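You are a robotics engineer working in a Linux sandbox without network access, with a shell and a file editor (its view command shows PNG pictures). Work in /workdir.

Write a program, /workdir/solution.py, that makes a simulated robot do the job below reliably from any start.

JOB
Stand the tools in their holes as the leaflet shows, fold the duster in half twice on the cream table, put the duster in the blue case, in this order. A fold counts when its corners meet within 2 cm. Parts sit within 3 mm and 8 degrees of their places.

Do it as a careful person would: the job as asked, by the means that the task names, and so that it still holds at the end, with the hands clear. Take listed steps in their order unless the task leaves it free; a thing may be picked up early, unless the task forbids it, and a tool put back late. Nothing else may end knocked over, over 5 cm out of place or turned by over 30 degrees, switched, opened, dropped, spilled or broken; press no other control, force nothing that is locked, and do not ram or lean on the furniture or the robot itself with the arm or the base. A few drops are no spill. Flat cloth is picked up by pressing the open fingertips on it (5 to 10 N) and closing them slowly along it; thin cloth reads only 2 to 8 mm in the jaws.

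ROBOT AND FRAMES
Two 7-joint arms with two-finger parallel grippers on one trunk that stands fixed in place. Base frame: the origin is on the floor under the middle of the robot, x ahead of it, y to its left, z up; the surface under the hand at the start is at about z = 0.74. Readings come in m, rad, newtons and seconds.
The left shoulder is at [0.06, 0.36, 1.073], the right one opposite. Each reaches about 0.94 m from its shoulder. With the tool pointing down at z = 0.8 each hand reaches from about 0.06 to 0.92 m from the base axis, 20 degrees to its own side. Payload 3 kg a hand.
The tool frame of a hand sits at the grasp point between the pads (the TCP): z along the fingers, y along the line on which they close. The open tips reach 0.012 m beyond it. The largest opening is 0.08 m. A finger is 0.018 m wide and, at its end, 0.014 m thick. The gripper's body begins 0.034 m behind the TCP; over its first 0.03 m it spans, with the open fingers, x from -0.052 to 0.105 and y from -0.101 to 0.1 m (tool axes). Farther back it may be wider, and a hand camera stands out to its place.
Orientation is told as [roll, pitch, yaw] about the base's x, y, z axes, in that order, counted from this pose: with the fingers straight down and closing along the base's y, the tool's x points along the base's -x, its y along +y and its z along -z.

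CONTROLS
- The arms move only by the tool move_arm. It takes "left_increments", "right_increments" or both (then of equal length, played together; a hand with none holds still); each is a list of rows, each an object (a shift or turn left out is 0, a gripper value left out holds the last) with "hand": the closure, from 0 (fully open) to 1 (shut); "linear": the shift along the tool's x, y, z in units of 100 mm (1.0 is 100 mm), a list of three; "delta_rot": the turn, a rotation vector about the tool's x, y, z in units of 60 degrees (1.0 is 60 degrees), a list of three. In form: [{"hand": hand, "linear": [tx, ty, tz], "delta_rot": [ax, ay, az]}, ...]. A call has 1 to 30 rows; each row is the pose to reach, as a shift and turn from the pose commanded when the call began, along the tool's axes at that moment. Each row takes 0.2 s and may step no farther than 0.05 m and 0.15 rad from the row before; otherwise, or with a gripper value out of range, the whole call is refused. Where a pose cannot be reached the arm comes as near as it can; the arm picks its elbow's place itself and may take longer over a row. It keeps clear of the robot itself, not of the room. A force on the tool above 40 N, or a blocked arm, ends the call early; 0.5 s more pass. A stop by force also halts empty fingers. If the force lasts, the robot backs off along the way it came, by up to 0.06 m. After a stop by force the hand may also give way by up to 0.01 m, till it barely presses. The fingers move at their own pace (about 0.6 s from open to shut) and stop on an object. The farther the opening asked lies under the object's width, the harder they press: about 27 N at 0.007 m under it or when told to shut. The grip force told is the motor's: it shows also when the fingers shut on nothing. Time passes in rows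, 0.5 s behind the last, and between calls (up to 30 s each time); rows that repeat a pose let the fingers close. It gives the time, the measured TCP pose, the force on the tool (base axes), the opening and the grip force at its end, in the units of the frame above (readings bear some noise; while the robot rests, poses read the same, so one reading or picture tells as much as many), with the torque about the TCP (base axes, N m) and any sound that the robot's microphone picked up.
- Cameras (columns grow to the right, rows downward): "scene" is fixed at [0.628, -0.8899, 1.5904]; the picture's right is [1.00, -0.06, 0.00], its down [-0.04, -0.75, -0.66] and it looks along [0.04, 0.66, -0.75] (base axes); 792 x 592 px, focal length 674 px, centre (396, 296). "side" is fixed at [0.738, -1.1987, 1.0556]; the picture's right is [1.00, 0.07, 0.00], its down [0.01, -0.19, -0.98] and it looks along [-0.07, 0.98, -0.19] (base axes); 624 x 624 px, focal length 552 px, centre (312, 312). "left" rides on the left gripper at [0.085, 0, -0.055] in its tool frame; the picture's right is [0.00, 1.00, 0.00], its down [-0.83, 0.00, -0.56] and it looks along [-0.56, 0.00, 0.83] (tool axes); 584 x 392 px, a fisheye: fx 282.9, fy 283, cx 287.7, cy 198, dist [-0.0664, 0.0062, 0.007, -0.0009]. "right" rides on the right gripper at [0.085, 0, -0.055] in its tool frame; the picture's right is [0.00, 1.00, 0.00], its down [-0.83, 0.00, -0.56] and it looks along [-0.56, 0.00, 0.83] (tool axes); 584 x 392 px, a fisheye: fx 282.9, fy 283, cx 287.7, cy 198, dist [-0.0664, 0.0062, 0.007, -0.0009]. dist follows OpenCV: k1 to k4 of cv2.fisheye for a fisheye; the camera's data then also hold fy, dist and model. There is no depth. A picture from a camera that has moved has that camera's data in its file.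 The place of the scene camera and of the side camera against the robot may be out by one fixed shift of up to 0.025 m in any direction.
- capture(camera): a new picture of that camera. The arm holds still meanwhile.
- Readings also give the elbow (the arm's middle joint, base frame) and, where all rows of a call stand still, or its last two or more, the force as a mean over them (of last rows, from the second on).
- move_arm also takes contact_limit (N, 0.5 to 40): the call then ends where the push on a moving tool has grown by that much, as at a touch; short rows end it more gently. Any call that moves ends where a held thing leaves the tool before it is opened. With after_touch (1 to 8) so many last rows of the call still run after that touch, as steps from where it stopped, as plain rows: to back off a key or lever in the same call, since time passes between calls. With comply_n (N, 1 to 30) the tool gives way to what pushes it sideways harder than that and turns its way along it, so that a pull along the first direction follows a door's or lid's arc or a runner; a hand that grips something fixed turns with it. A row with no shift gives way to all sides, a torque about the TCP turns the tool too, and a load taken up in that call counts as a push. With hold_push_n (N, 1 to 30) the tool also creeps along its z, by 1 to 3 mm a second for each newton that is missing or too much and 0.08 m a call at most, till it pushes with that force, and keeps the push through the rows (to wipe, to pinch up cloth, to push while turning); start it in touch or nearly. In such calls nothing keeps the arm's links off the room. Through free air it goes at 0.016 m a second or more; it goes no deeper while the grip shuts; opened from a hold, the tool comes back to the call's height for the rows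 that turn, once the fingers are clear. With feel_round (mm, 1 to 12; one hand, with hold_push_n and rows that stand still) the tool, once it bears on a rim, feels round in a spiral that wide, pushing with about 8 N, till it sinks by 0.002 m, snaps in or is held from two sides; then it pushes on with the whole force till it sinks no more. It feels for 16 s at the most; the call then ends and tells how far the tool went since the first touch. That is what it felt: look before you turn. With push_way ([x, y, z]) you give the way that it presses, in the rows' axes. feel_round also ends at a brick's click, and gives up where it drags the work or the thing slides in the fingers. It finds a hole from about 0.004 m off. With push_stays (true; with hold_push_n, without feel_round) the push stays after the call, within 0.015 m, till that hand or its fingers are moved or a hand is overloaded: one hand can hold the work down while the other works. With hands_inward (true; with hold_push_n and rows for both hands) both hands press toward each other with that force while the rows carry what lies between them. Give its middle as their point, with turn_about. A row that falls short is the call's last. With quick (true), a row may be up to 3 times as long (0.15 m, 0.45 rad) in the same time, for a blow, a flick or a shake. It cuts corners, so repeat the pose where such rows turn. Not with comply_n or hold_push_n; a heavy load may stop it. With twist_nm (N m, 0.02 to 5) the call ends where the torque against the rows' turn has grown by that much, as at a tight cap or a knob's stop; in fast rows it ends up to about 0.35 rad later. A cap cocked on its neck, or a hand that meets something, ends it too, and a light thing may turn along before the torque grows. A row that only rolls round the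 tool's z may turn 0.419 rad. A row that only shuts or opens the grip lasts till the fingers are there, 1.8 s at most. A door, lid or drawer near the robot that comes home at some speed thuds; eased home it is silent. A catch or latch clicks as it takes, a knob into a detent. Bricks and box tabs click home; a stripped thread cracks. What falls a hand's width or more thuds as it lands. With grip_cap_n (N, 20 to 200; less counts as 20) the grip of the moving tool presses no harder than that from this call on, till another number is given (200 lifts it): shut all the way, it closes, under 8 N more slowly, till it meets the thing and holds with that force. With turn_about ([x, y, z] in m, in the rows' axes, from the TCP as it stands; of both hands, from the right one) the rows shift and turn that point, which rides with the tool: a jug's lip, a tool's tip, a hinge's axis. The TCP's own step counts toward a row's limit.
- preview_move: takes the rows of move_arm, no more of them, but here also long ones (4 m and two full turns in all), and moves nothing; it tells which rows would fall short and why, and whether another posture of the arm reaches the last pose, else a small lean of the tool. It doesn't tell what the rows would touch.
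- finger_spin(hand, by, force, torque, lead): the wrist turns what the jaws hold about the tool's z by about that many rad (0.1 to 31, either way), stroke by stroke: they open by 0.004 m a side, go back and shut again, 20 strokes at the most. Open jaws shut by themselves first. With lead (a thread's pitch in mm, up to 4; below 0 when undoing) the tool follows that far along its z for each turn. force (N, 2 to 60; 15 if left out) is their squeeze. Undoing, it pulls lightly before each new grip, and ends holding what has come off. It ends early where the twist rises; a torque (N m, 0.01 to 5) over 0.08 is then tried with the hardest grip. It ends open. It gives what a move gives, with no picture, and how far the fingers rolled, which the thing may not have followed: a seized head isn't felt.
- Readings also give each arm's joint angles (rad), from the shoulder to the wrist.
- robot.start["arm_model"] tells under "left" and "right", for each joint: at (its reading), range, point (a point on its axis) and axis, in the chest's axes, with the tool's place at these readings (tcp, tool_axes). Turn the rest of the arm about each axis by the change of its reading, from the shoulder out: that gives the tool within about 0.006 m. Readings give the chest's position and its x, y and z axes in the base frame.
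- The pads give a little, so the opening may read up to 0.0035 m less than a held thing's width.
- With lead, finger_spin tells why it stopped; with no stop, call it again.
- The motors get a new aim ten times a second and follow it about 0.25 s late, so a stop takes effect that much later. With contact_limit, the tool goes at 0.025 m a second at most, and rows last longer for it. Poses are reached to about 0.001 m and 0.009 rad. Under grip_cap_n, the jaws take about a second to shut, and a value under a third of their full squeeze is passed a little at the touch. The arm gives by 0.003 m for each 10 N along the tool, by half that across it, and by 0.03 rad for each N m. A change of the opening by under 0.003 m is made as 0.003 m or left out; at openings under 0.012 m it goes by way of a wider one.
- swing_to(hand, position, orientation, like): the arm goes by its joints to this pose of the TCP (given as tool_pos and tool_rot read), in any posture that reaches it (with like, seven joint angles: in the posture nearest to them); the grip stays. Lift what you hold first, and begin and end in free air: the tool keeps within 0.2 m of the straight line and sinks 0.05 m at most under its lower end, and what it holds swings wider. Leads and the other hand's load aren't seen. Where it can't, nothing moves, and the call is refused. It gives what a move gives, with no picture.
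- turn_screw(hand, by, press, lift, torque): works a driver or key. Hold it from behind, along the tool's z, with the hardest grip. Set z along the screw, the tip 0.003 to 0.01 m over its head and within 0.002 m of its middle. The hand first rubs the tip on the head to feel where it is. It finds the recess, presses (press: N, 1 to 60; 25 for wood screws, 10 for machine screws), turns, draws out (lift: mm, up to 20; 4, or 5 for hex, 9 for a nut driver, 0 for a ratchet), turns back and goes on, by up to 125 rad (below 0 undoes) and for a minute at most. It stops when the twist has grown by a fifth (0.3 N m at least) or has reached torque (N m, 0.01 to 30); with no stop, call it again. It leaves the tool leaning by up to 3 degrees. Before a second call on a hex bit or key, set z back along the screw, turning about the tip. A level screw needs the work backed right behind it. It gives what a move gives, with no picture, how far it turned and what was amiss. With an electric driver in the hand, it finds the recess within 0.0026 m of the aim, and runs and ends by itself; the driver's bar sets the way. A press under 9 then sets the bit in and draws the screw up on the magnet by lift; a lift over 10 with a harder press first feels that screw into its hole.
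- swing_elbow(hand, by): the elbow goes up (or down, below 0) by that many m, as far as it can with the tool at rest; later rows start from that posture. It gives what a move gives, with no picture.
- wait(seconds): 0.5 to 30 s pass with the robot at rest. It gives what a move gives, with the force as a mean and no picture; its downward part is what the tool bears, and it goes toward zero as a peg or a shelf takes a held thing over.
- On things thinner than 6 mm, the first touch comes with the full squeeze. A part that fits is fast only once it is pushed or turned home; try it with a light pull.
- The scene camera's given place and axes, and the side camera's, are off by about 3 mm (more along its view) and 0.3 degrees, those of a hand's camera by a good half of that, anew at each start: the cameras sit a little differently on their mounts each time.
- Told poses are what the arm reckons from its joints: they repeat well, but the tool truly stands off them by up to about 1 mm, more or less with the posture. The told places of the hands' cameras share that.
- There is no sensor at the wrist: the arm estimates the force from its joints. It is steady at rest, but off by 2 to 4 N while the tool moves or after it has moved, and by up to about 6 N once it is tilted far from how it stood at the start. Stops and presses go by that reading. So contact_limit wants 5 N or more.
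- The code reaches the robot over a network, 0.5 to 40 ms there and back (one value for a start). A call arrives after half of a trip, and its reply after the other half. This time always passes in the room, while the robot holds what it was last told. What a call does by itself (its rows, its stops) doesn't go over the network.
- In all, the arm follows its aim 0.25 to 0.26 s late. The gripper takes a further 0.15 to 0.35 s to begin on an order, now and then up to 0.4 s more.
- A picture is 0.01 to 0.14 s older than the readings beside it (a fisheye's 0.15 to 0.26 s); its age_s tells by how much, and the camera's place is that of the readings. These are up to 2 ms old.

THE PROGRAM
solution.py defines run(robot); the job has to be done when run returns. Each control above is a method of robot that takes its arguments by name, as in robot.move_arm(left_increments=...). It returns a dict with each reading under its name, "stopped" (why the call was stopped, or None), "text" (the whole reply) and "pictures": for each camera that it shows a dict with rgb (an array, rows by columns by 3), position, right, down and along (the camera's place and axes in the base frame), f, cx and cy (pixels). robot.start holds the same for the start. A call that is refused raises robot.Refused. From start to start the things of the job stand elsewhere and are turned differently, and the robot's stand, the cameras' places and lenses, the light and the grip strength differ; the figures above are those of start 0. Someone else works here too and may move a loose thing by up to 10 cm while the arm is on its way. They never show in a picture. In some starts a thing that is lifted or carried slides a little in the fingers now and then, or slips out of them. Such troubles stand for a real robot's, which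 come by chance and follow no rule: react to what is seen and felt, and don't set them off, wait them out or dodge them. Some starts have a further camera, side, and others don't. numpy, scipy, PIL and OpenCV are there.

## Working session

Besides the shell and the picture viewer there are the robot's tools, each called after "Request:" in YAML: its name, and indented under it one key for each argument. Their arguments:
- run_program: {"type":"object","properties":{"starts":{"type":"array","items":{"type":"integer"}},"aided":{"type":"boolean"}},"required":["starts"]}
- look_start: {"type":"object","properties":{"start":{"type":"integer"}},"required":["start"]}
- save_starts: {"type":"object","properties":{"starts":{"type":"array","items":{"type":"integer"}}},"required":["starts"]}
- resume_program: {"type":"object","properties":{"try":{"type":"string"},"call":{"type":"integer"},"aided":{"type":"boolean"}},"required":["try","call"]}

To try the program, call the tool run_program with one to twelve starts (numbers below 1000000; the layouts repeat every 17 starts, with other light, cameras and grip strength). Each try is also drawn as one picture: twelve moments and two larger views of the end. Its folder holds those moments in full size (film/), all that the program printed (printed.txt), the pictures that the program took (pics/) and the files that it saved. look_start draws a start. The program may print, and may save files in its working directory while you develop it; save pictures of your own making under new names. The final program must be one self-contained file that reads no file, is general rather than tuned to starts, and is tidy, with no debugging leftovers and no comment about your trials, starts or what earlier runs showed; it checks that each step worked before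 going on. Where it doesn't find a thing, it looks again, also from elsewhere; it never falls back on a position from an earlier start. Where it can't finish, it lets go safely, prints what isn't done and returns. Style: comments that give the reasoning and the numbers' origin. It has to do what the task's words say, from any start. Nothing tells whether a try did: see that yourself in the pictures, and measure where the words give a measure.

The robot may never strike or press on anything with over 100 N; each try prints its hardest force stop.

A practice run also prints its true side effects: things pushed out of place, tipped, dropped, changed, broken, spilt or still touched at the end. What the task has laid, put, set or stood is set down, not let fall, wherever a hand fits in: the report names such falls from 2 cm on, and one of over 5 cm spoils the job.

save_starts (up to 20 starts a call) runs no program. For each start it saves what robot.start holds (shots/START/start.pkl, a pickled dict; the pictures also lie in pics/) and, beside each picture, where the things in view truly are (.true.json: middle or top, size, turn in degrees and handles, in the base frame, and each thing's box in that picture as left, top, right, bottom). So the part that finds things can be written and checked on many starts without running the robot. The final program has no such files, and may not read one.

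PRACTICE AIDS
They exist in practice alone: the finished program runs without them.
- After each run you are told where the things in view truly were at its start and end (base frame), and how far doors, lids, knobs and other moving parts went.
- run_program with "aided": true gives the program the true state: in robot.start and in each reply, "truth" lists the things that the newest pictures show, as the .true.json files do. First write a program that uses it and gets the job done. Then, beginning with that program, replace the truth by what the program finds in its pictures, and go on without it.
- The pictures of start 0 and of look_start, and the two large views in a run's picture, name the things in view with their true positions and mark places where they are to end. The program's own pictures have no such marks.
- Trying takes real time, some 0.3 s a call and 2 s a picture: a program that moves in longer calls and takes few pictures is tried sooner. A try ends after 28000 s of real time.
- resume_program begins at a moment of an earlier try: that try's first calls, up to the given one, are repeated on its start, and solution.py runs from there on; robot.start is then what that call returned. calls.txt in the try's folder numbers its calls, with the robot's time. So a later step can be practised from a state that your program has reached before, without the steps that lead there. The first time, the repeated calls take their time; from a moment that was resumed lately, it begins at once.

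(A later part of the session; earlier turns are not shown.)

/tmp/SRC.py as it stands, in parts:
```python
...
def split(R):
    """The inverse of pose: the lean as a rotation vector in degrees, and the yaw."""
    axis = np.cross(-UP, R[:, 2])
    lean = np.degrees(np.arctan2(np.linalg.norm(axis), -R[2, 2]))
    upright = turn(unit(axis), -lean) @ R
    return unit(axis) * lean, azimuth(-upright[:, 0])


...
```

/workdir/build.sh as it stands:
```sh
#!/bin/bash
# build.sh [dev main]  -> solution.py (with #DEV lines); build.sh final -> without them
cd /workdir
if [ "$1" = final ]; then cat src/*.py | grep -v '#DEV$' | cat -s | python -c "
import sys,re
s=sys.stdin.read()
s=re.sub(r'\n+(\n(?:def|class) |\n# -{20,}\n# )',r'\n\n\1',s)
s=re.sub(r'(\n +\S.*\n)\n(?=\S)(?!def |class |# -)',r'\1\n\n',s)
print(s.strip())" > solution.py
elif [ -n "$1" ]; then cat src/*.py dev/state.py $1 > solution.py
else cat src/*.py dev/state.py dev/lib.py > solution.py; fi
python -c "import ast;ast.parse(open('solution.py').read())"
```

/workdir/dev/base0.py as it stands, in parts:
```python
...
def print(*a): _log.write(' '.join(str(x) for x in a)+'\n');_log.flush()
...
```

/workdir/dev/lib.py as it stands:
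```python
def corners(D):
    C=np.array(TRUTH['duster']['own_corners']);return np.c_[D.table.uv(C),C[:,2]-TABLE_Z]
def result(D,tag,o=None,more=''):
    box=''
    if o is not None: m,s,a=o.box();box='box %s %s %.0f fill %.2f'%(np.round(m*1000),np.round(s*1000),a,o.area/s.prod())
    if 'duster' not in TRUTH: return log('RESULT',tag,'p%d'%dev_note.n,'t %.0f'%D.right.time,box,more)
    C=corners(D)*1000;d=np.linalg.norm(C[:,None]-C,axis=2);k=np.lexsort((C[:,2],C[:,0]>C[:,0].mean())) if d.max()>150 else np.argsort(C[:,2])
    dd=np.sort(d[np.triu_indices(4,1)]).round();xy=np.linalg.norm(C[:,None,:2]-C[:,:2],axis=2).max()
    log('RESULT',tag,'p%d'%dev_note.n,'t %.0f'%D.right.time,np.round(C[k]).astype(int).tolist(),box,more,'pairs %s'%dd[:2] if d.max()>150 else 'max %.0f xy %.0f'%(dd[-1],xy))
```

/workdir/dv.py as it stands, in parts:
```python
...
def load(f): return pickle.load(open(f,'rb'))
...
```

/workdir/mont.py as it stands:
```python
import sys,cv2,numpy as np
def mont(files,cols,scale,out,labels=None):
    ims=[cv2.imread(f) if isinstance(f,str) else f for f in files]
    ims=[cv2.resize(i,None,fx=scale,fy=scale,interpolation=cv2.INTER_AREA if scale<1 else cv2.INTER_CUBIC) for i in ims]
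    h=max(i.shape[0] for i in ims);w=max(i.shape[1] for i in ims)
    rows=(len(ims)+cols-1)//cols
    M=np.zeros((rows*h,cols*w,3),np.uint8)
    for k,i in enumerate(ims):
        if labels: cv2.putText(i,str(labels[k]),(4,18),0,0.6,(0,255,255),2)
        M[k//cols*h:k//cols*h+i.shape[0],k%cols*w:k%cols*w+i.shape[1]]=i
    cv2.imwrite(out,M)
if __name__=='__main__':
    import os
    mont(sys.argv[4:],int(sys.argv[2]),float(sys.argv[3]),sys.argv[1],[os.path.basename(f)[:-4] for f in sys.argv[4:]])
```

Request:
run_program:
  starts: [196,197,198,199,200,201,202,203,204,205,206,207]

```text
start 196: the program ran to its end; ended at 1032 s after 529 calls; force stops 1, the hardest at 40 N; side effects: none; picture: runs/081_start196/film.png
truly, at the start (base frame, m): blue case middle [0.485, -0.133, 0.753], turned -35.0 degrees; oiler middle [0.594, 0.093, 0.778], turned 102.0 degrees; drill chuck middle [0.708, -0.003, 0.766], turned 119.0 degrees; brass arbor middle [0.641, 0.067, 0.767], turned 103.0 degrees; chip brush middle [0.546, 0.063, 0.787], turned -43.0 degrees; marking crayon middle [0.642, -0.029, 0.781], turned -43.0 degrees; tommy bar middle [0.596, 0.015, 0.778], turned -43.0 degrees; duster middle [0.707, -0.29, 0.761], its own corners [[0.717, -0.188, 0.741], [0.762, -0.271, 0.741], [0.718, -0.361, 0.789], [0.643, -0.241, 0.75]], 22% lying open; cream table top [0.958, -0.364, 0.74], turned -45.0 degrees; blue case inside top [0.472, -0.152, 0.744], turned -35.0 degrees; tool block middle [0.605, 0.006, 0.749], turned -43.0 degrees
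truly, at the end (base frame, m): blue case middle [0.486, -0.137, 0.753], turned -36.0 degrees; oiler middle [0.482, -0.017, 0.784], turned 101.0 degrees; drill chuck middle [0.511, -0.04, 0.772], turned -162.0 degrees; brass arbor middle [0.538, -0.06, 0.773], turned 171.0 degrees; chip brush middle [0.561, -0.077, 0.787], turned -6.0 degrees; marking crayon middle [0.584, -0.092, 0.781], turned 35.0 degrees; tommy bar middle [0.604, -0.108, 0.778], turned -17.0 degrees; duster middle [0.474, -0.16, 0.748], its own corners [[0.465, -0.061, 0.757], [0.457, -0.067, 0.745], [0.458, -0.064, 0.751], [0.458, -0.06, 0.756]], 26% lying open; cream table top [0.958, -0.364, 0.74], turned -45.0 degrees; blue case inside top [0.473, -0.155, 0.744], turned -36.0 degrees; tool block middle [0.605, 0.006, 0.749], turned -43.0 degrees; leaflet middle [0.948, -0.114, 0.873], turned -40.0 degrees
The tools stand in their holes, and the duster lies folded in the case.

start 197: the program ran to its end; ended at 1300 s after 626 calls; force stops 0; side effects: none; picture: runs/081_start197/film.png
truly, at the start (base frame, m): blue case middle [0.512, -0.219, 0.753], turned 124.0 degrees; oiler middle [0.572, -0.022, 0.784], turned -45.0 degrees; drill chuck middle [0.697, -0.062, 0.766], turned 108.0 degrees; brass arbor middle [0.627, -0.013, 0.767], turned -116.0 degrees; chip brush middle [0.547, 0.003, 0.787], turned -45.0 degrees; marking crayon middle [0.641, -0.091, 0.781], turned -45.0 degrees; tommy bar middle [0.596, -0.046, 0.778], turned -45.0 degrees; duster middle [0.707, -0.361, 0.761], its own corners [[0.717, -0.259, 0.741], [0.762, -0.341, 0.741], [0.718, -0.431, 0.789], [0.643, -0.312, 0.75]], 22% lying open; cream table top [0.958, -0.435, 0.74],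 turned -45.0 degrees; blue case inside top [0.531, -0.206, 0.744], turned 124.0 degrees; tool block middle [0.605, -0.055, 0.749], turned -45.0 degrees; leaflet middle [0.963, -0.164, 0.873], turned -46.0 degrees
truly, at the end (base frame, m): blue case middle [0.52, -0.218, 0.753], turned 128.0 degrees; oiler middle [0.493, -0.334, 0.784], turned -117.0 degrees; drill chuck middle [0.47, -0.305, 0.772], turned 172.0 degrees; brass arbor middle [0.449, -0.279, 0.773], turned 1.0 degrees; chip brush middle [0.431, -0.256, 0.787], turned -134.0 degrees; marking crayon middle [0.414, -0.235, 0.781], turned -139.0 degrees; tommy bar middle [0.398, -0.214, 0.778], turned -149.0 degrees; duster middle [0.55, -0.209, 0.749], its own corners [[0.539, -0.3, 0.761], [0.543, -0.306, 0.745], [0.541, -0.304, 0.748], [0.54, -0.305, 0.749]], 26% lying open; cream table top [0.958, -0.435, 0.74], turned -45.0 degrees; blue case inside top [0.538, -0.203, 0.744], turned 128.0 degrees; tool block middle [0.605, -0.055, 0.749], turned -45.0 degrees; leaflet middle [0.963, -0.164, 0.873], turned -46.0 degrees
The tools stand in their holes, and the duster lies folded in the case.

start 198: the program ran to its end; ended at 1588 s after 778 calls; force stops 1, the hardest at 40 N; side effects: none; picture: runs/081_start198/film.png
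truly, at the start (base frame, m): blue case middle [0.486, -0.056, 0.753], turned -49.0 degrees; oiler middle [0.595, 0.219, 0.778], turned -130.0 degrees; drill chuck middle [0.619, 0.073, 0.772], turned -45.0 degrees; brass arbor middle [0.686, 0.084, 0.767], turned 135.0 degrees; chip brush middle [0.547, 0.144, 0.787], turned -45.0 degrees; marking crayon middle [0.641, 0.05, 0.781], turned -45.0 degrees; tommy bar middle [0.596, 0.095, 0.778], turned -45.0 degrees; duster middle [0.717, -0.157, 0.763], its own corners [[0.711, -0.062, 0.755], [0.773, -0.138, 0.741], [0.732, -0.224, 0.741], [0.668, -0.1, 0.756]], 21% lying open; cream table top [0.958, -0.293, 0.74], turned -45.0 degrees; blue case inside top [0.468, -0.071, 0.744], turned -49.0 degrees; tool block middle [0.605, 0.086, 0.749], turned -45.0 degrees; blue work t-shirt middle [0.969, -0.392, 0.784], its own corners (two of the hem, then the upper outer ends) [[0.909, -0.463, 0.743], [0.963, -0.373, 0.742], [0.999, -0.537, 0.752], [0.879, -0.398, 0.741]], the middle of its top edge [1.068, -0.338, 0.745], 12% lying open
truly, at the end (base frame, m): blue case middle [0.489, -0.057, 0.753], turned -50.0 degrees; oiler middle [0.512, 0.059, 0.784], turned -141.0 degrees; drill chuck middle [0.536, 0.032, 0.772], turned 71.0 degrees; brass arbor middle [0.557, 0.006, 0.773], turned -97.0 degrees; chip brush middle [0.576, -0.018, 0.787], turned -24.0 degrees; marking crayon middle [0.594, -0.038, 0.781], turned 14.0 degrees; tommy bar middle [0.61, -0.056, 0.778], turned 85.0 degrees; duster middle [0.469, -0.071, 0.748], its own corners [[0.475, 0.026, 0.746], [0.476, 0.029, 0.751], [0.479, 0.024, 0.759], [0.476, 0.023, 0.745]], 26% lying open; cream table top [0.958, -0.293, 0.74], turned -45.0 degrees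; blue case inside top [0.471, -0.072, 0.744], turned -50.0 degrees; tool block middle [0.605, 0.086, 0.749], turned -45.0 degrees; leaflet middle [0.955, -0.041, 0.873], turned -50.0 degrees
The tools stand in their holes, and the duster lies folded in the case.

start 199: the program ran to its end; ended at 1064 s after 525 calls; force stops 0; side effects: none; picture: runs/081_start199/film.png
truly, at the start (base frame, m): blue case middle [0.524, -0.264, 0.753], turned 28.0 degrees; oiler middle [0.615, 0.007, 0.778], turned 110.0 degrees; drill chuck middle [0.655, 0.162, 0.766], turned -138.0 degrees; brass arbor middle [0.537, -0.043, 0.767], turned 15.0 degrees; chip brush middle [0.547, 0.003, 0.787], turned -45.0 degrees; marking crayon middle [0.641, -0.091, 0.781], turned -45.0 degrees; tommy bar middle [0.596, -0.046, 0.778], turned -45.0 degrees; duster middle [0.703, -0.373, 0.757], its own corners [[0.716, -0.259, 0.741], [0.762, -0.342, 0.741], [0.719, -0.459, 0.744], [0.599, -0.395, 0.777]], 27% lying open; cream table top [0.958, -0.435, 0.74], turned -45.0 degrees; blue case inside top [0.534, -0.284, 0.744], turned 28.0 degrees; tool block middle [0.605, -0.055, 0.749], turned -45.0 degrees
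truly, at the end (base frame, m): blue case middle [0.525, -0.269, 0.753], turned 28.0 degrees; oiler middle [0.415, -0.222, 0.784], turned 111.0 degrees; drill chuck middle [0.448, -0.205, 0.772], turned -21.0 degrees; brass arbor middle [0.476, -0.189, 0.773], turned 6.0 degrees; chip brush middle [0.502, -0.176, 0.787], turned 54.0 degrees; marking crayon middle [0.527, -0.163, 0.781], turned 107.0 degrees; tommy bar middle [0.549, -0.15, 0.778], turned 96.0 degrees; duster middle [0.539, -0.285, 0.748], its own corners [[0.452, -0.254, 0.755], [0.447, -0.257, 0.745], [0.447, -0.253, 0.753], [0.443, -0.255, 0.756]], 26% lying open; cream table top [0.958, -0.435, 0.74], turned -45.0 degrees; blue case inside top [0.536, -0.289, 0.744], turned 28.0 degrees; tool block middle [0.605, -0.055, 0.749], turned -45.0 degrees; leaflet middle [0.958, -0.183, 0.873], turned -43.0 degrees
The tools stand in their holes, and the duster lies folded in the case.

start 200: the program ran to its end; ended at 2553 s after 1251 calls; force stops 10, the hardest at 59 N; side effects: none; picture: runs/081_start200/film.png
truly, at the start (base frame, m): blue case middle [0.422, -0.237, 0.753], turned -139.0 degrees; oiler middle [0.452, 0.031, 0.778], turned 130.0 degrees; drill chuck middle [0.501, -0.078, 0.766], turned -36.0 degrees; brass arbor middle [0.464, -0.056, 0.767], turned -145.0 degrees; chip brush middle [0.519, 0.008, 0.787], turned -43.0 degrees; marking crayon middle [0.617, -0.083, 0.781], turned -43.0 degrees; tommy bar middle [0.57, -0.039, 0.778], turned -43.0 degrees; duster middle [0.614, -0.311, 0.757], its own corners [[0.618, -0.195, 0.741], [0.674, -0.277, 0.742], [0.608, -0.371, 0.741], [0.523, -0.328, 0.741]], 28% lying open; cream table top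 [0.887, -0.435, 0.74], turned -45.0 degrees; blue case inside top [0.406, -0.22, 0.744], turned -139.0 degrees; tool block middle [0.579, -0.048, 0.749], turned -43.0 degrees; leaflet middle [0.886, -0.203, 0.873], turned -46.0 degrees
truly, at the end (base frame, m): blue case middle [0.424, -0.241, 0.753], turned -140.0 degrees; oiler middle [0.542, -0.263, 0.784], turned 129.0 degrees; drill chuck middle [0.514, -0.287, 0.772], turned -94.0 degrees; brass arbor middle [0.489, -0.309, 0.773], turned -173.0 degrees; chip brush middle [0.466, -0.329, 0.787], turned -83.0 degrees; marking crayon middle [0.445, -0.346, 0.781], turned -54.0 degrees; tommy bar middle [0.425, -0.363, 0.778], turned -72.0 degrees; duster middle [0.407, -0.224, 0.749], its own corners [[0.507, -0.234, 0.751], [0.5, -0.235, 0.755], [0.505, -0.236, 0.746], [0.502, -0.242, 0.746]], 26% lying open; cream table top [0.887, -0.435, 0.74], turned -45.0 degrees; blue case inside top [0.41, -0.224, 0.744], turned -140.0 degrees; tool block middle [0.579, -0.048, 0.749], turned -43.0 degrees; leaflet middle [0.886, -0.203, 0.873], turned -46.0 degrees
The tools stand in their holes, and the duster lies folded in the case.

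start 201: the program ran to its end; ended at 783 s after 422 calls; force stops 1, the hardest at 40 N; side effects: none; picture: runs/081_start201/film.png
truly, at the start (base frame, m): blue case middle [0.594, -0.139, 0.753], turned -50.0 degrees; oiler middle [0.663, 0.123, 0.778], turned 77.0 degrees; drill chuck middle [0.695, 0.072, 0.766], turned -57.0 degrees; brass arbor middle [0.494, -0.049, 0.767], turned -24.0 degrees; chip brush middle [0.618, 0.074, 0.787], turned -45.0 degrees; marking crayon middle [0.712, -0.021, 0.781], turned -45.0 degrees; tommy bar middle [0.667, 0.025, 0.778], turned -45.0 degrees; duster middle [0.749, -0.279, 0.757], its own corners [[0.754, -0.169, 0.741], [0.81, -0.247, 0.741], [0.743, -0.344, 0.741], [0.667, -0.258, 0.764]], 25% lying open; cream table top [1.029, -0.364, 0.74], turned -45.0 degrees; blue case inside top [0.576, -0.153, 0.744], turned -50.0 degrees; tool block middle [0.676, 0.016, 0.749], turned -45.0 degrees
truly, at the end (base frame, m): blue case middle [0.596, -0.141, 0.753], turned -51.0 degrees; oiler middle [0.62, -0.024, 0.784], turned 56.0 degrees; drill chuck middle [0.644, -0.052, 0.772], turned -177.0 degrees; brass arbor middle [0.666, -0.079, 0.773], turned 17.0 degrees; chip brush middle [0.684, -0.102, 0.787], turned -17.0 degrees; marking crayon middle [0.701, -0.123, 0.781], turned -17.0 degrees; tommy bar middle [0.717, -0.142, 0.778], turned -76.0 degrees; duster middle [0.586, -0.163, 0.748], its own corners [[0.595, -0.065, 0.745], [0.598, -0.066, 0.746], [0.595, -0.065, 0.749], [0.601, -0.068, 0.754]], 26% lying open; cream table top [1.029, -0.364, 0.74], turned -45.0 degrees; blue case inside top [0.578, -0.155, 0.744], turned -51.0 degrees; tool block middle [0.676,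 0.016, 0.749], turned -45.0 degrees; leaflet middle [1.038, -0.128, 0.873], turned -42.0 degrees
The tools stand in their holes, and the duster lies folded in the case.

start 202: the program ran to its end; ended at 1974 s after 958 calls; force stops 0; side effects: none; picture: runs/081_start202/film.png
truly, at the start (base frame, m): blue case middle [0.442, -0.19, 0.753], turned 47.0 degrees; oiler middle [0.52, -0.06, 0.778], turned 115.0 degrees; drill chuck middle [0.478, -0.011, 0.766], turned 33.0 degrees; brass arbor middle [0.568, -0.104, 0.767], turned -39.0 degrees; chip brush middle [0.521, 0.024, 0.787], turned -45.0 degrees; marking crayon middle [0.615, -0.071, 0.781], turned -45.0 degrees; tommy bar middle [0.57, -0.025, 0.778], turned -45.0 degrees; duster middle [0.631, -0.319, 0.758], its own corners [[0.645, -0.204, 0.744], [0.694, -0.287, 0.741], [0.608, -0.371, 0.741], [0.58, -0.264, 0.75]], 28% lying open; cream table top [0.923, -0.4, 0.74], turned -45.0 degrees; blue case inside top [0.459, -0.206, 0.744], turned 47.0 degrees; tool block middle [0.579, -0.035, 0.749], turned -45.0 degrees; leaflet middle [0.906, -0.184, 0.873], turned -46.0 degrees
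truly, at the end (base frame, m): blue case middle [0.443, -0.2, 0.753], turned 49.0 degrees; oiler middle [0.324, -0.196, 0.784], turned 117.0 degrees; drill chuck middle [0.348, -0.167, 0.772], turned 174.0 degrees; brass arbor middle [0.37, -0.143, 0.773], turned 112.0 degrees; chip brush middle [0.389, -0.121, 0.787], turned 72.0 degrees; marking crayon middle [0.407, -0.099, 0.781], turned 116.0 degrees; tommy bar middle [0.424, -0.08, 0.778], turned 116.0 degrees; duster middle [0.465, -0.214, 0.748], its own corners [[0.368, -0.223, 0.746], [0.365, -0.219, 0.747], [0.366, -0.219, 0.753], [0.369, -0.224, 0.745]], 26% lying open; cream table top [0.923, -0.4, 0.74], turned -45.0 degrees; blue case inside top [0.46, -0.215, 0.744], turned 49.0 degrees; tool block middle [0.579, -0.035, 0.749], turned -45.0 degrees; leaflet middle [0.906, -0.184, 0.873], turned -46.0 degrees
The tools stand in their holes, and the duster lies folded in the case.

start 203: the program ran to its end; ended at 1336 s after 665 calls; force stops 4, the hardest at 40 N; side effects: none; picture: runs/081_start203/film.png
truly, at the start (base frame, m): blue case middle [0.452, -0.213, 0.753], turned -136.0 degrees; oiler middle [0.617, -0.06, 0.778], turned 157.0 degrees; drill chuck middle [0.554, -0.005, 0.766], turned -126.0 degrees; brass arbor middle [0.558, 0.134, 0.767], turned 111.0 degrees; chip brush middle [0.47, -0.021, 0.787], turned -46.0 degrees; marking crayon middle [0.562, -0.117, 0.781], turned -46.0 degrees; tommy bar middle [0.518, -0.071, 0.778], turned -46.0 degrees; duster middle [0.647, -0.306, 0.756], its own corners [[0.671, -0.192, 0.741], [0.708, -0.275, 0.741], [0.66, -0.394, 0.741], [0.539, -0.304, 0.741]], 34% lying open; cream table top [0.887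, -0.435, 0.74], turned -45.0 degrees; blue case inside top [0.436, -0.197, 0.744], turned -136.0 degrees; tool block middle [0.527, -0.08, 0.749], turned -46.0 degrees; leaflet middle [0.891, -0.176, 0.873], turned -53.0 degrees
truly, at the end (base frame, m): blue case middle [0.452, -0.217, 0.753], turned -136.0 degrees; oiler middle [0.571, -0.233, 0.784], turned 136.0 degrees; drill chuck middle [0.544, -0.259, 0.772], turned 94.0 degrees; brass arbor middle [0.52, -0.281, 0.773], turned 80.0 degrees; chip brush middle [0.498, -0.301, 0.787], turned -78.0 degrees; marking crayon middle [0.479, -0.32, 0.781], turned -67.0 degrees; tommy bar middle [0.462, -0.337, 0.778], turned -67.0 degrees; duster middle [0.438, -0.196, 0.748], its own corners [[0.531, -0.206, 0.766], [0.535, -0.199, 0.748], [0.534, -0.2, 0.746], [0.536, -0.198, 0.745]], 26% lying open; cream table top [0.887, -0.435, 0.74], turned -45.0 degrees; blue case inside top [0.437, -0.2, 0.744], turned -136.0 degrees; tool block middle [0.526, -0.08, 0.749], turned -46.0 degrees; leaflet middle [0.891, -0.176, 0.873], turned -53.0 degrees
The tools stand in their holes, and the duster lies folded in the case.

start 204: the program ran to its end; ended at 992 s after 488 calls; force stops 1, the hardest at 40 N; side effects: none; picture: runs/081_start204/film.png
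truly, at the start (base frame, m): blue case middle [0.539, -0.242, 0.753], turned 122.0 degrees; oiler middle [0.638, 0.034, 0.778], turned -115.0 degrees; drill chuck middle [0.712, -0.083, 0.766], turned 164.0 degrees; brass arbor middle [0.765, -0.104, 0.767], turned 131.0 degrees; chip brush middle [0.583, -0.033, 0.787], turned -45.0 degrees; marking crayon middle [0.677, -0.127, 0.781], turned -45.0 degrees; tommy bar middle [0.631, -0.081, 0.778], turned -45.0 degrees; duster middle [0.742, -0.396, 0.761], its own corners [[0.752, -0.294, 0.741], [0.797, -0.377, 0.741], [0.753, -0.467, 0.789], [0.679, -0.347, 0.75]], 22% lying open; cream table top [0.993, -0.47, 0.74], turned -45.0 degrees; blue case inside top [0.558, -0.23, 0.744], turned 122.0 degrees; tool block middle [0.641, -0.091, 0.749], turned -45.0 degrees
truly, at the end (base frame, m): blue case middle [0.537, -0.248, 0.753], turned 124.0 degrees; oiler middle [0.501, -0.362, 0.784], turned -161.0 degrees; drill chuck middle [0.481, -0.331, 0.772], turned -66.0 degrees; brass arbor middle [0.463, -0.303, 0.773], turned 65.0 degrees; chip brush middle [0.446, -0.278, 0.787], turned -124.0 degrees; marking crayon middle [0.431, -0.256, 0.781], turned -153.0 degrees; tommy bar middle [0.417, -0.234, 0.778], turned -153.0 degrees; duster middle [0.55, -0.235, 0.751], its own corners [[0.526, -0.332, 0.746], [0.524, -0.325, 0.75], [0.525, -0.326, 0.758], [0.528, -0.331, 0.745]], 25% lying open; cream table top [0.993, -0.47, 0.74], turned -45.0 degrees; blue case inside top [0.557, -0.235, 0.744], turned 124.0 degrees; tool block middle [0.64, -0.09, 0.749], turned -45.0 degrees
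The tools stand in their holes, and the duster lies folded in the case.

start 205: the program ran to its end; ended at 1007 s after 482 calls; force stops 0; side effects: none; picture: runs/081_start205/film.png
truly, at the start (base frame, m): blue case middle [0.568, -0.175, 0.753], turned -147.0 degrees; oiler middle [0.672, 0.031, 0.778], turned 37.0 degrees; drill chuck middle [0.724, -0.018, 0.766], turned 129.0 degrees; brass arbor middle [0.653, 0.096, 0.767], turned 30.0 degrees; chip brush middle [0.583, 0.038, 0.787], turned -45.0 degrees; marking crayon middle [0.677, -0.056, 0.781], turned -45.0 degrees; tommy bar middle [0.631, -0.011, 0.778], turned -45.0 degrees; duster middle [0.742, -0.326, 0.761], its own corners [[0.752, -0.223, 0.741], [0.797, -0.306, 0.741], [0.753, -0.396, 0.789], [0.679, -0.277, 0.75]], 22% lying open; cream table top [0.993, -0.4, 0.74], turned -45.0 degrees; blue case inside top [0.555, -0.156, 0.744], turned -147.0 degrees
truly, at the end (base frame, m): blue case middle [0.566, -0.177, 0.753], turned -147.0 degrees; oiler middle [0.68, -0.215, 0.784], turned 16.0 degrees; drill chuck middle [0.648, -0.234, 0.772], turned -42.0 degrees; brass arbor middle [0.621, -0.252, 0.773], turned 61.0 degrees; chip brush middle [0.595, -0.268, 0.787], turned -78.0 degrees; marking crayon middle [0.572, -0.283, 0.781], turned -66.0 degrees; tommy bar middle [0.551, -0.297, 0.778], turned -65.0 degrees; duster middle [0.559, -0.156, 0.748], its own corners [[0.655, -0.175, 0.745], [0.656, -0.176, 0.749], [0.653, -0.179, 0.752], [0.655, -0.172, 0.745]], 26% lying open; cream table top [0.993, -0.4, 0.74], turned -45.0 degrees; blue case inside top [0.554, -0.157, 0.744], turned -147.0 degrees; tool block middle [0.64, -0.019, 0.749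], turned -45.0 degrees; leaflet middle [0.999, -0.128, 0.873], turned -44.0 degrees
The tools stand in their holes, and the duster lies folded in the case.

start 206: the program ran to its end; ended at 924 s after 478 calls; force stops 1, the hardest at 40 N; side effects: none; picture: runs/081_start206/film.png
truly, at the start (base frame, m): blue case middle [0.539, -0.249, 0.753], turned 62.0 degrees; oiler middle [0.575, 0.05, 0.778], turned 8.0 degrees; drill chuck middle [0.722, -0.067, 0.766], turned -166.0 degrees; brass arbor middle [0.655, 0.139, 0.767], turned -58.0 degrees; chip brush middle [0.58, 0.004, 0.787], turned -40.0 degrees; marking crayon middle [0.682, -0.082, 0.781], turned -40.0 degrees; tommy bar middle [0.633, -0.041, 0.778], turned -40.0 degrees; duster middle [0.703, -0.361, 0.762], its own corners [[0.692, -0.26, 0.743], [0.762, -0.342, 0.741], [0.701, -0.425, 0.794], [0.628, -0.316, 0.768]], 22% lying open; cream table top [0.958, -0.435, 0.74], turned -45.0 degrees; blue case inside top [0.56, -0.259, 0.744], turned 62.0 degrees; tool block middle [0.643, -0.049, 0.749], turned -40.0 degrees
truly, at the end (base frame, m): blue case middle [0.54, -0.253, 0.753], turned 63.0 degrees; oiler middle [0.423, -0.278, 0.784], turned -22.0 degrees; drill chuck middle [0.44, -0.245, 0.772], turned -95.0 degrees; brass arbor middle [0.455, -0.215, 0.773], turned 84.0 degrees; chip brush middle [0.469, -0.189, 0.787], turned 100.0 degrees; marking crayon middle [0.481, -0.164, 0.781], turned 121.0 degrees; tommy bar middle [0.492, -0.142, 0.778], turned -38.0 degrees; duster middle [0.567, -0.258, 0.749], its own corners [[0.475, -0.29, 0.751], [0.475, -0.282, 0.755], [0.479, -0.286, 0.764], [0.475, -0.29, 0.745]], 26% lying open; cream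 table top [0.958, -0.435, 0.74], turned -45.0 degrees; blue case inside top [0.561, -0.264, 0.744], turned 63.0 degrees; tool block middle [0.643, -0.049, 0.749], turned -40.0 degrees; leaflet middle [1.026, -0.203, 0.873], turned -47.0 degrees
The tools stand in their holes, and the duster lies folded in the case.

start 207: the program ran to its end; ended at 2384 s after 1122 calls; force stops 2, the hardest at 40 N; side effects: none; picture: runs/081_start207/film.png
truly, at the start (base frame, m): blue case middle [0.455, -0.21, 0.753], turned 31.0 degrees; oiler middle [0.58, -0.033, 0.778], turned -86.0 degrees; drill chuck middle [0.467, 0.01, 0.766], turned -67.0 degrees; brass arbor middle [0.588, 0.136, 0.767], turned -123.0 degrees; chip brush middle [0.497, -0.022, 0.787], turned -45.0 degrees; marking crayon middle [0.591, -0.117, 0.781], turned -45.0 degrees; tommy bar middle [0.546, -0.071, 0.778], turned -45.0 degrees; duster middle [0.61, -0.317, 0.759], its own corners [[0.64, -0.204, 0.744], [0.671, -0.294, 0.741], [0.599, -0.395, 0.741], [0.489, -0.349, 0.741]], 29% lying open; cream table top [0.887, -0.435, 0.74], turned -45.0 degrees; blue case inside top [0.467, -0.23, 0.744], turned 31.0 degrees; tool block middle [0.555, -0.081, 0.749], turned -45.0 degrees
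truly, at the end (base frame, m): blue case middle [0.452, -0.216, 0.753], turned 31.0 degrees; oiler middle [0.339, -0.175, 0.784], turned -75.0 degrees; drill chuck middle [0.372, -0.156, 0.772], turned 153.0 degrees; brass arbor middle [0.4, -0.139, 0.773], turned -3.0 degrees; chip brush middle [0.425, -0.124, 0.787], turned 63.0 degrees; marking crayon middle [0.449, -0.109, 0.781], turned 131.0 degrees; tommy bar middle [0.471, -0.096, 0.778], turned 99.0 degrees; duster middle [0.47, -0.23, 0.748], its own corners [[0.372, -0.214, 0.745], [0.372, -0.207, 0.759], [0.375, -0.204, 0.76], [0.397, -0.212, 0.747]], 27% lying open; cream table top [0.887, -0.435, 0.74], turned -45.0 degrees; blue case inside top [0.464, -0.235, 0.744], turned 31.0 degrees; tool block middle [0.555, -0.081, 0.749], turned -45.0 degrees; leaflet middle [0.934, -0.207, 0.873], turned -51.0 degrees
The tools stand in their holes, and the duster lies folded in the case.
```

```bash
cd /workdir; ls runs/081_start207 | head; cat > /tmp/e.py <<'E'
import numpy as np
C={196:[[0.465, -0.061, 0.757], [0.457, -0.067, 0.745], [0.458, -0.064, 0.751], [0.458, -0.06, 0.756]],
197:[[0.539, -0.3, 0.761], [0.543, -0.306, 0.745], [0.541, -0.304, 0.748], [0.54, -0.305, 0.749]],
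198:[[0.475, 0.026, 0.746], [0.476, 0.029, 0.751], [0.479, 0.024, 0.759], [0.476, 0.023, 0.745]],
199:[[0.452, -0.254, 0.755], [0.447, -0.257, 0.745], [0.447, -0.253, 0.753], [0.443, -0.255, 0.756]],
200:[[0.507, -0.234, 0.751], [0.5, -0.235, 0.755], [0.505, -0.236, 0.746], [0.502, -0.242, 0.746]],
201:[[0.595, -0.065, 0.745], [0.598, -0.066, 0.746], [0.595, -0.065, 0.749], [0.601, -0.068, 0.754]],
202:[[0.368, -0.223, 0.746], [0.365, -0.219, 0.747], [0.366, -0.219, 0.753], [0.369, -0.224, 0.745]],
203:[[0.531, -0.206, 0.766], [0.535, -0.199, 0.748], [0.534, -0.2, 0.746], [0.536, -0.198, 0.745]],
204:[[0.526, -0.332, 0.746], [0.524, -0.325, 0.75], [0.525, -0.326, 0.758], [0.528, -0.331, 0.745]],
205:[[0.655, -0.175, 0.745], [0.656, -0.176, 0.749], [0.653, -0.179, 0.752], [0.655, -0.172, 0.745]],
206:[[0.475, -0.29, 0.751], [0.475, -0.282, 0.755], [0.479, -0.286, 0.764], [0.475, -0.29, 0.745]],
207:[[0.372, -0.214, 0.745], [0.372, -0.207, 0.759], [0.375, -0.204, 0.76], [0.397, -0.212, 0.747]]}
for s,c in C.items():
    c=np.array(c)*1000;print(s,'3D %.1f xy %.1f'%(np.linalg.norm(c[:,None]-c,axis=2).max(),np.linalg.norm(c[:,None,:2]-c[:,:2],axis=2).max()))
E
python /tmp/e.py; cat ov.py
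```

```text
calls.txt
film
film.png
pics
printed.txt
solution.py
196 3D 15.6 xy 10.0
197 3D 17.5 xy 7.2
198 3D 14.4 xy 6.0
199 3D 11.9 xy 9.1
200 3D 11.6 xy 9.4
201 3D 11.2 xy 6.7
202 3D 9.9 xy 6.4
203 3D 23.0 xy 9.4
204 3D 14.2 xy 7.3
205 3D 10.1 xy 7.3
206 3D 19.8 xy 8.0
207 3D 28.2 xy 25.5
"""ov.py RUN_startN: the high overview pictures of a final run, small -> v/a.png"""
import sys,glob,json,cv2,numpy as np
from mont import mont
d='runs/'+sys.argv[1];ims=[];lab=[]
for f in sorted(glob.glob(d+'/pics/*_right.png'),key=lambda f:int(f.split('/')[-1].split('_')[0])):
    j=json.load(open(f[:-4]+'.json'));j=j.get('camera',j);n=int(f.split('/')[-1].split('_')[0])
    z=j['position'][2]
    if n>150 and (abs(z-1.12)<0.003 or abs(z-1.02)<0.003 or abs(z-0.98)<0.003 or abs(z-1.0)<0.003):
        im=cv2.imread(f)[20:290,140:440];ims.append(cv2.resize(im,(150,135),interpolation=cv2.INTER_AREA));lab.append('' if z>1.1 else '%.2f'%z)
mont(ims,12,1,sys.argv[2] if len(sys.argv)>2 else 'v/a.png',lab);print(len(ims))
```

View /workdir/runs/081_start207/film.png

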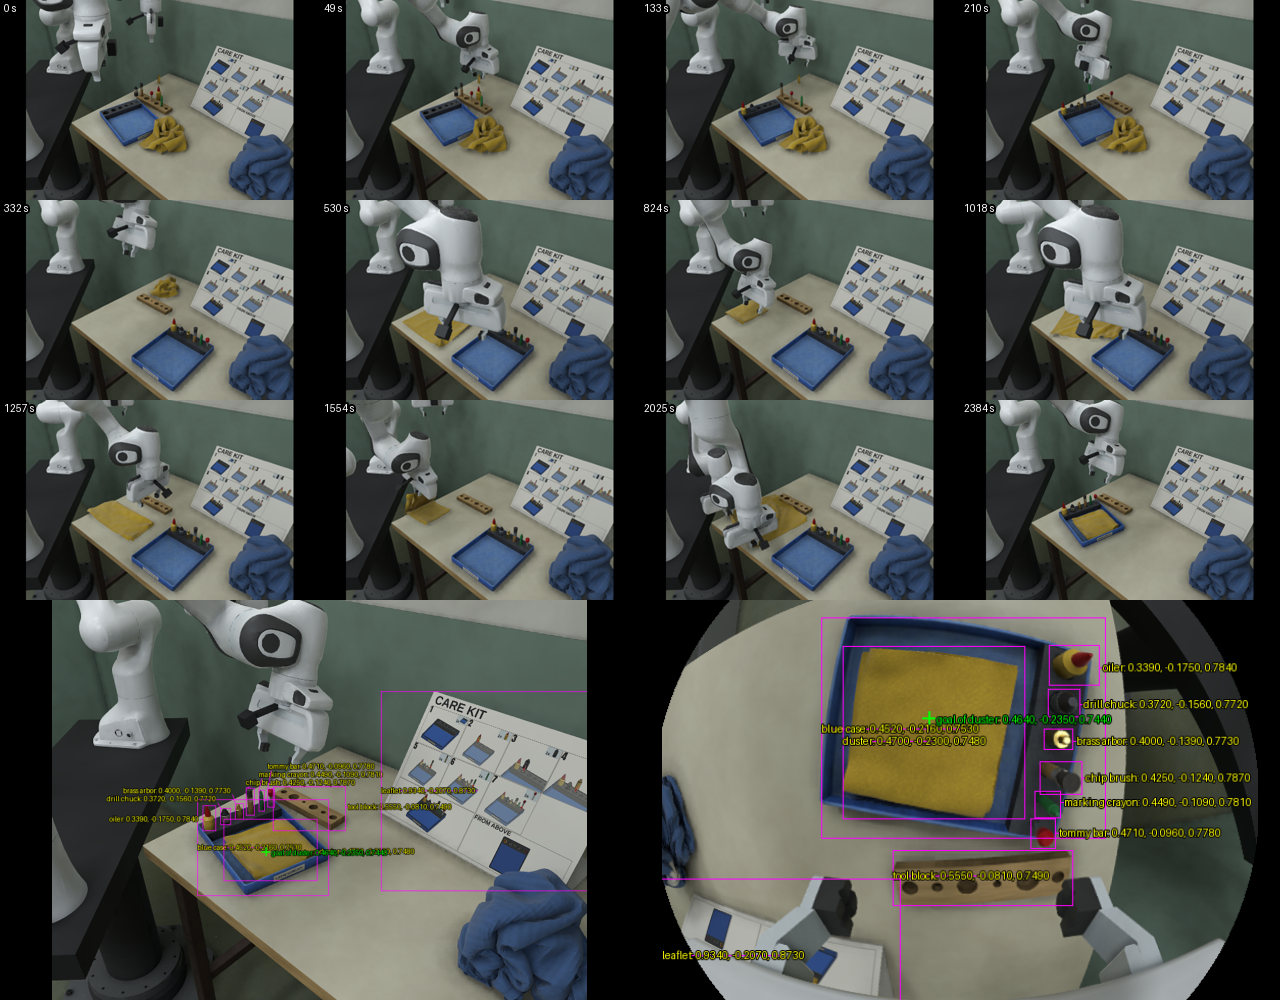

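```bash
cd /workdir; cat > tail.py <<'E'
"""tail.py RUN_startN COUNT: the last pictures of a final run -> v/a.png"""
import sys,glob,json,cv2,numpy as np
from mont import mont
d='runs/'+sys.argv[1];ims=[];lab=[]
fs=sorted(glob.glob(d+'/pics/*_right.png'),key=lambda f:int(f.split('/')[-1].split('_')[0]))
a,b=int(sys.argv[2]),int(sys.argv[3]) if len(sys.argv)>3 else 0
for f in fs[-a:len(fs)-b]:
    j=json.load(open(f[:-4]+'.json'));j=j.get('camera',j);n=int(f.split('/')[-1].split('_')[0])
    ims.append(cv2.imread(f)[0:330,70:510]);lab.append('%d z%.3f'%(n,j['position'][2]))
mont(ims,4,1,'v/a.png',lab);print(lab)
E
python tail.py 081_start207 18 2; cat runs/081_start207/pics/$(ls runs/081_start207/pics | grep json | tail -1)
```

```text
['1065 z0.959', '1071 z1.121', '1073 z1.121', '1097 z1.121', '1099 z1.121', '1125 z1.021', '1128 z0.880', '1132 z0.830', '1135 z0.881', '1143 z0.890', '1149 z0.981', '1152 z0.880', '1155 z0.830', '1171 z1.000', '1174 z0.920', '1177 z0.890']
{"position": [0.3688, 0.025, 0.9017], "right": [0.7011, 0.7075, 0.0884], "down": [0.4229, -0.5124, 0.7475], "along": [0.5741, -0.4867, -0.6584], "f": 282.9, "cx": 287.7, "cy": 198.0, "fy": 283.0, "dist": [-0.0664, 0.0062, 0.007, -0.0009], "model": "fisheye", "age_s": 0.232}
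```

View /workdir/v/a.png

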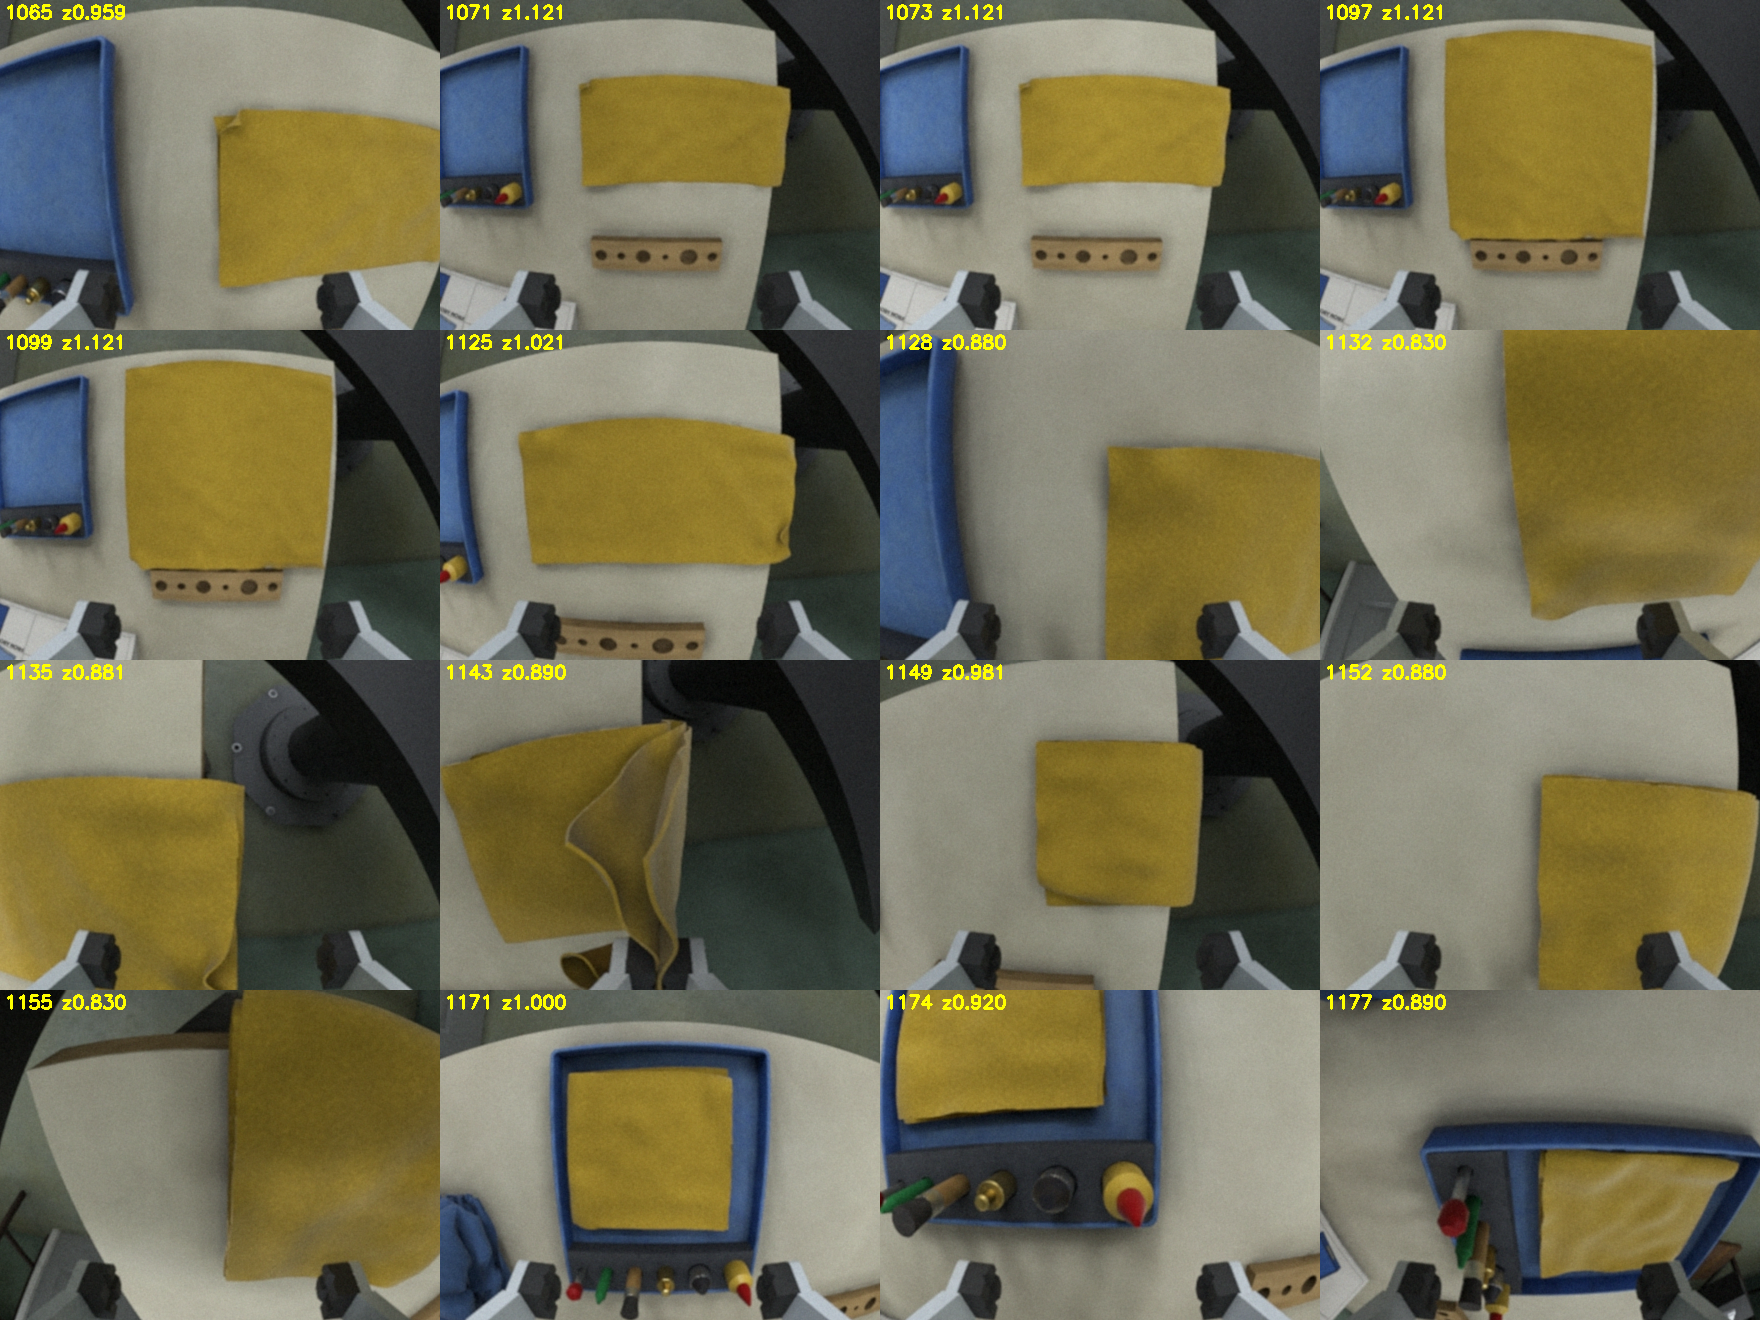

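```bash
cd /workdir; python tail.py 081_start203 14 2
```

```text
['635 z1.120', '660 z1.021', '663 z0.881', '666 z0.830', '669 z0.881', '678 z0.890', '684 z0.980', '687 z0.881', '690 z0.831', '707 z1.001', '710 z0.920', '713 z0.889']
```

View /workdir/v/a.png

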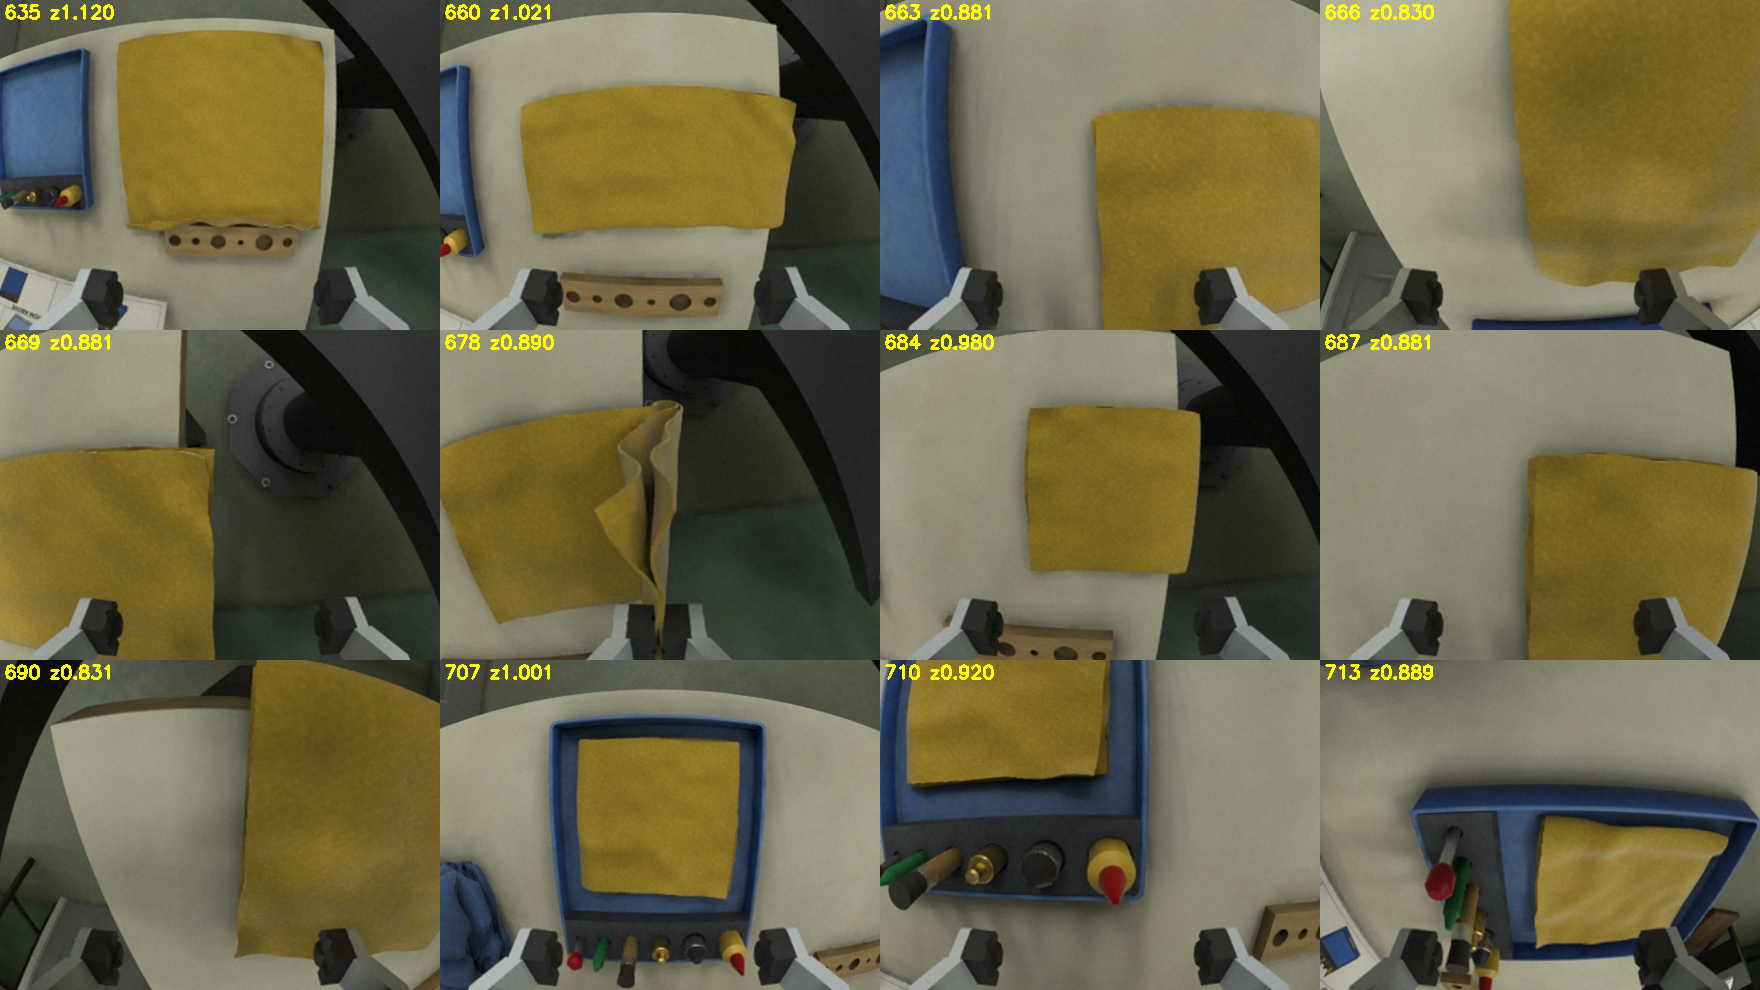

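```bash
cd /workdir; head -12 runs/081_start203/calls.txt | cut -c1-200; ls runs/081_start203/pics | head -24; cat runs/080_start194/printed.txt | head; ls runs/080_start194; grep -rl "own corners" runs/080_start194 runs/081_start203 2>/dev/null | head; sed -n 1,60p rs.py
```

```text
1 2.4 s move_arm
2 4.5 s move_arm
3 5.6 s wait
4 5.6 s capture
5 8.1 s move_arm
6 9.1 s wait
7 9.1 s capture
8 12.9 s move_arm
9 14.0 s wait
10 14.0 s capture
11 18.2 s move_arm
12 19.3 s wait
000_left.json
000_left.png
000_right.json
000_right.png
000_scene.json
000_scene.png
000_side.json
000_side.png
005_right.json
005_right.png
008_right.json
008_right.png
012_right.json
012_right.png
016_right.json
016_right.png
020_right.json
020_right.png
024_right.json
024_right.png
028_right.json
028_right.png
031_right.json
031_right.png
The tools stand in their holes, and the duster lies folded in the case.
calls.txt
film
film.png
pics
printed.txt
solution.py
"""rs.py MAIN TAG TRY[:time]...: builds solution.py to resume with the last STATE TAG of each TRY before that time"""
import sys,re,os
main,tag=sys.argv[1:3];states=[]
for a in sys.argv[3:]:
    tr,*t=a.split(':');S=[eval(l.split(' ',2)[2]) for l in open(f'runs/{tr}/log.txt') if l.startswith(f'STATE {tag} ')]
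    S=[s for s in S if not t or s['time']<float(t[0])+1][-1];S['tag']=tag;S['time']=float(t[0]) if t else S['time'];states.append(S)
    print(tr,[l[:30].strip() for l in open(f'runs/{tr}/calls.txt') if any(abs(float(x)-S['time'])<0.06 for x in re.findall(r'\d+\.\d+',l[:40]))])
os.system(f'./build.sh "dev/lib.py {main}"');s=open('solution.py').read().replace('STATE=None','STATE='+repr(states));open('solution.py','w').write(s)
```

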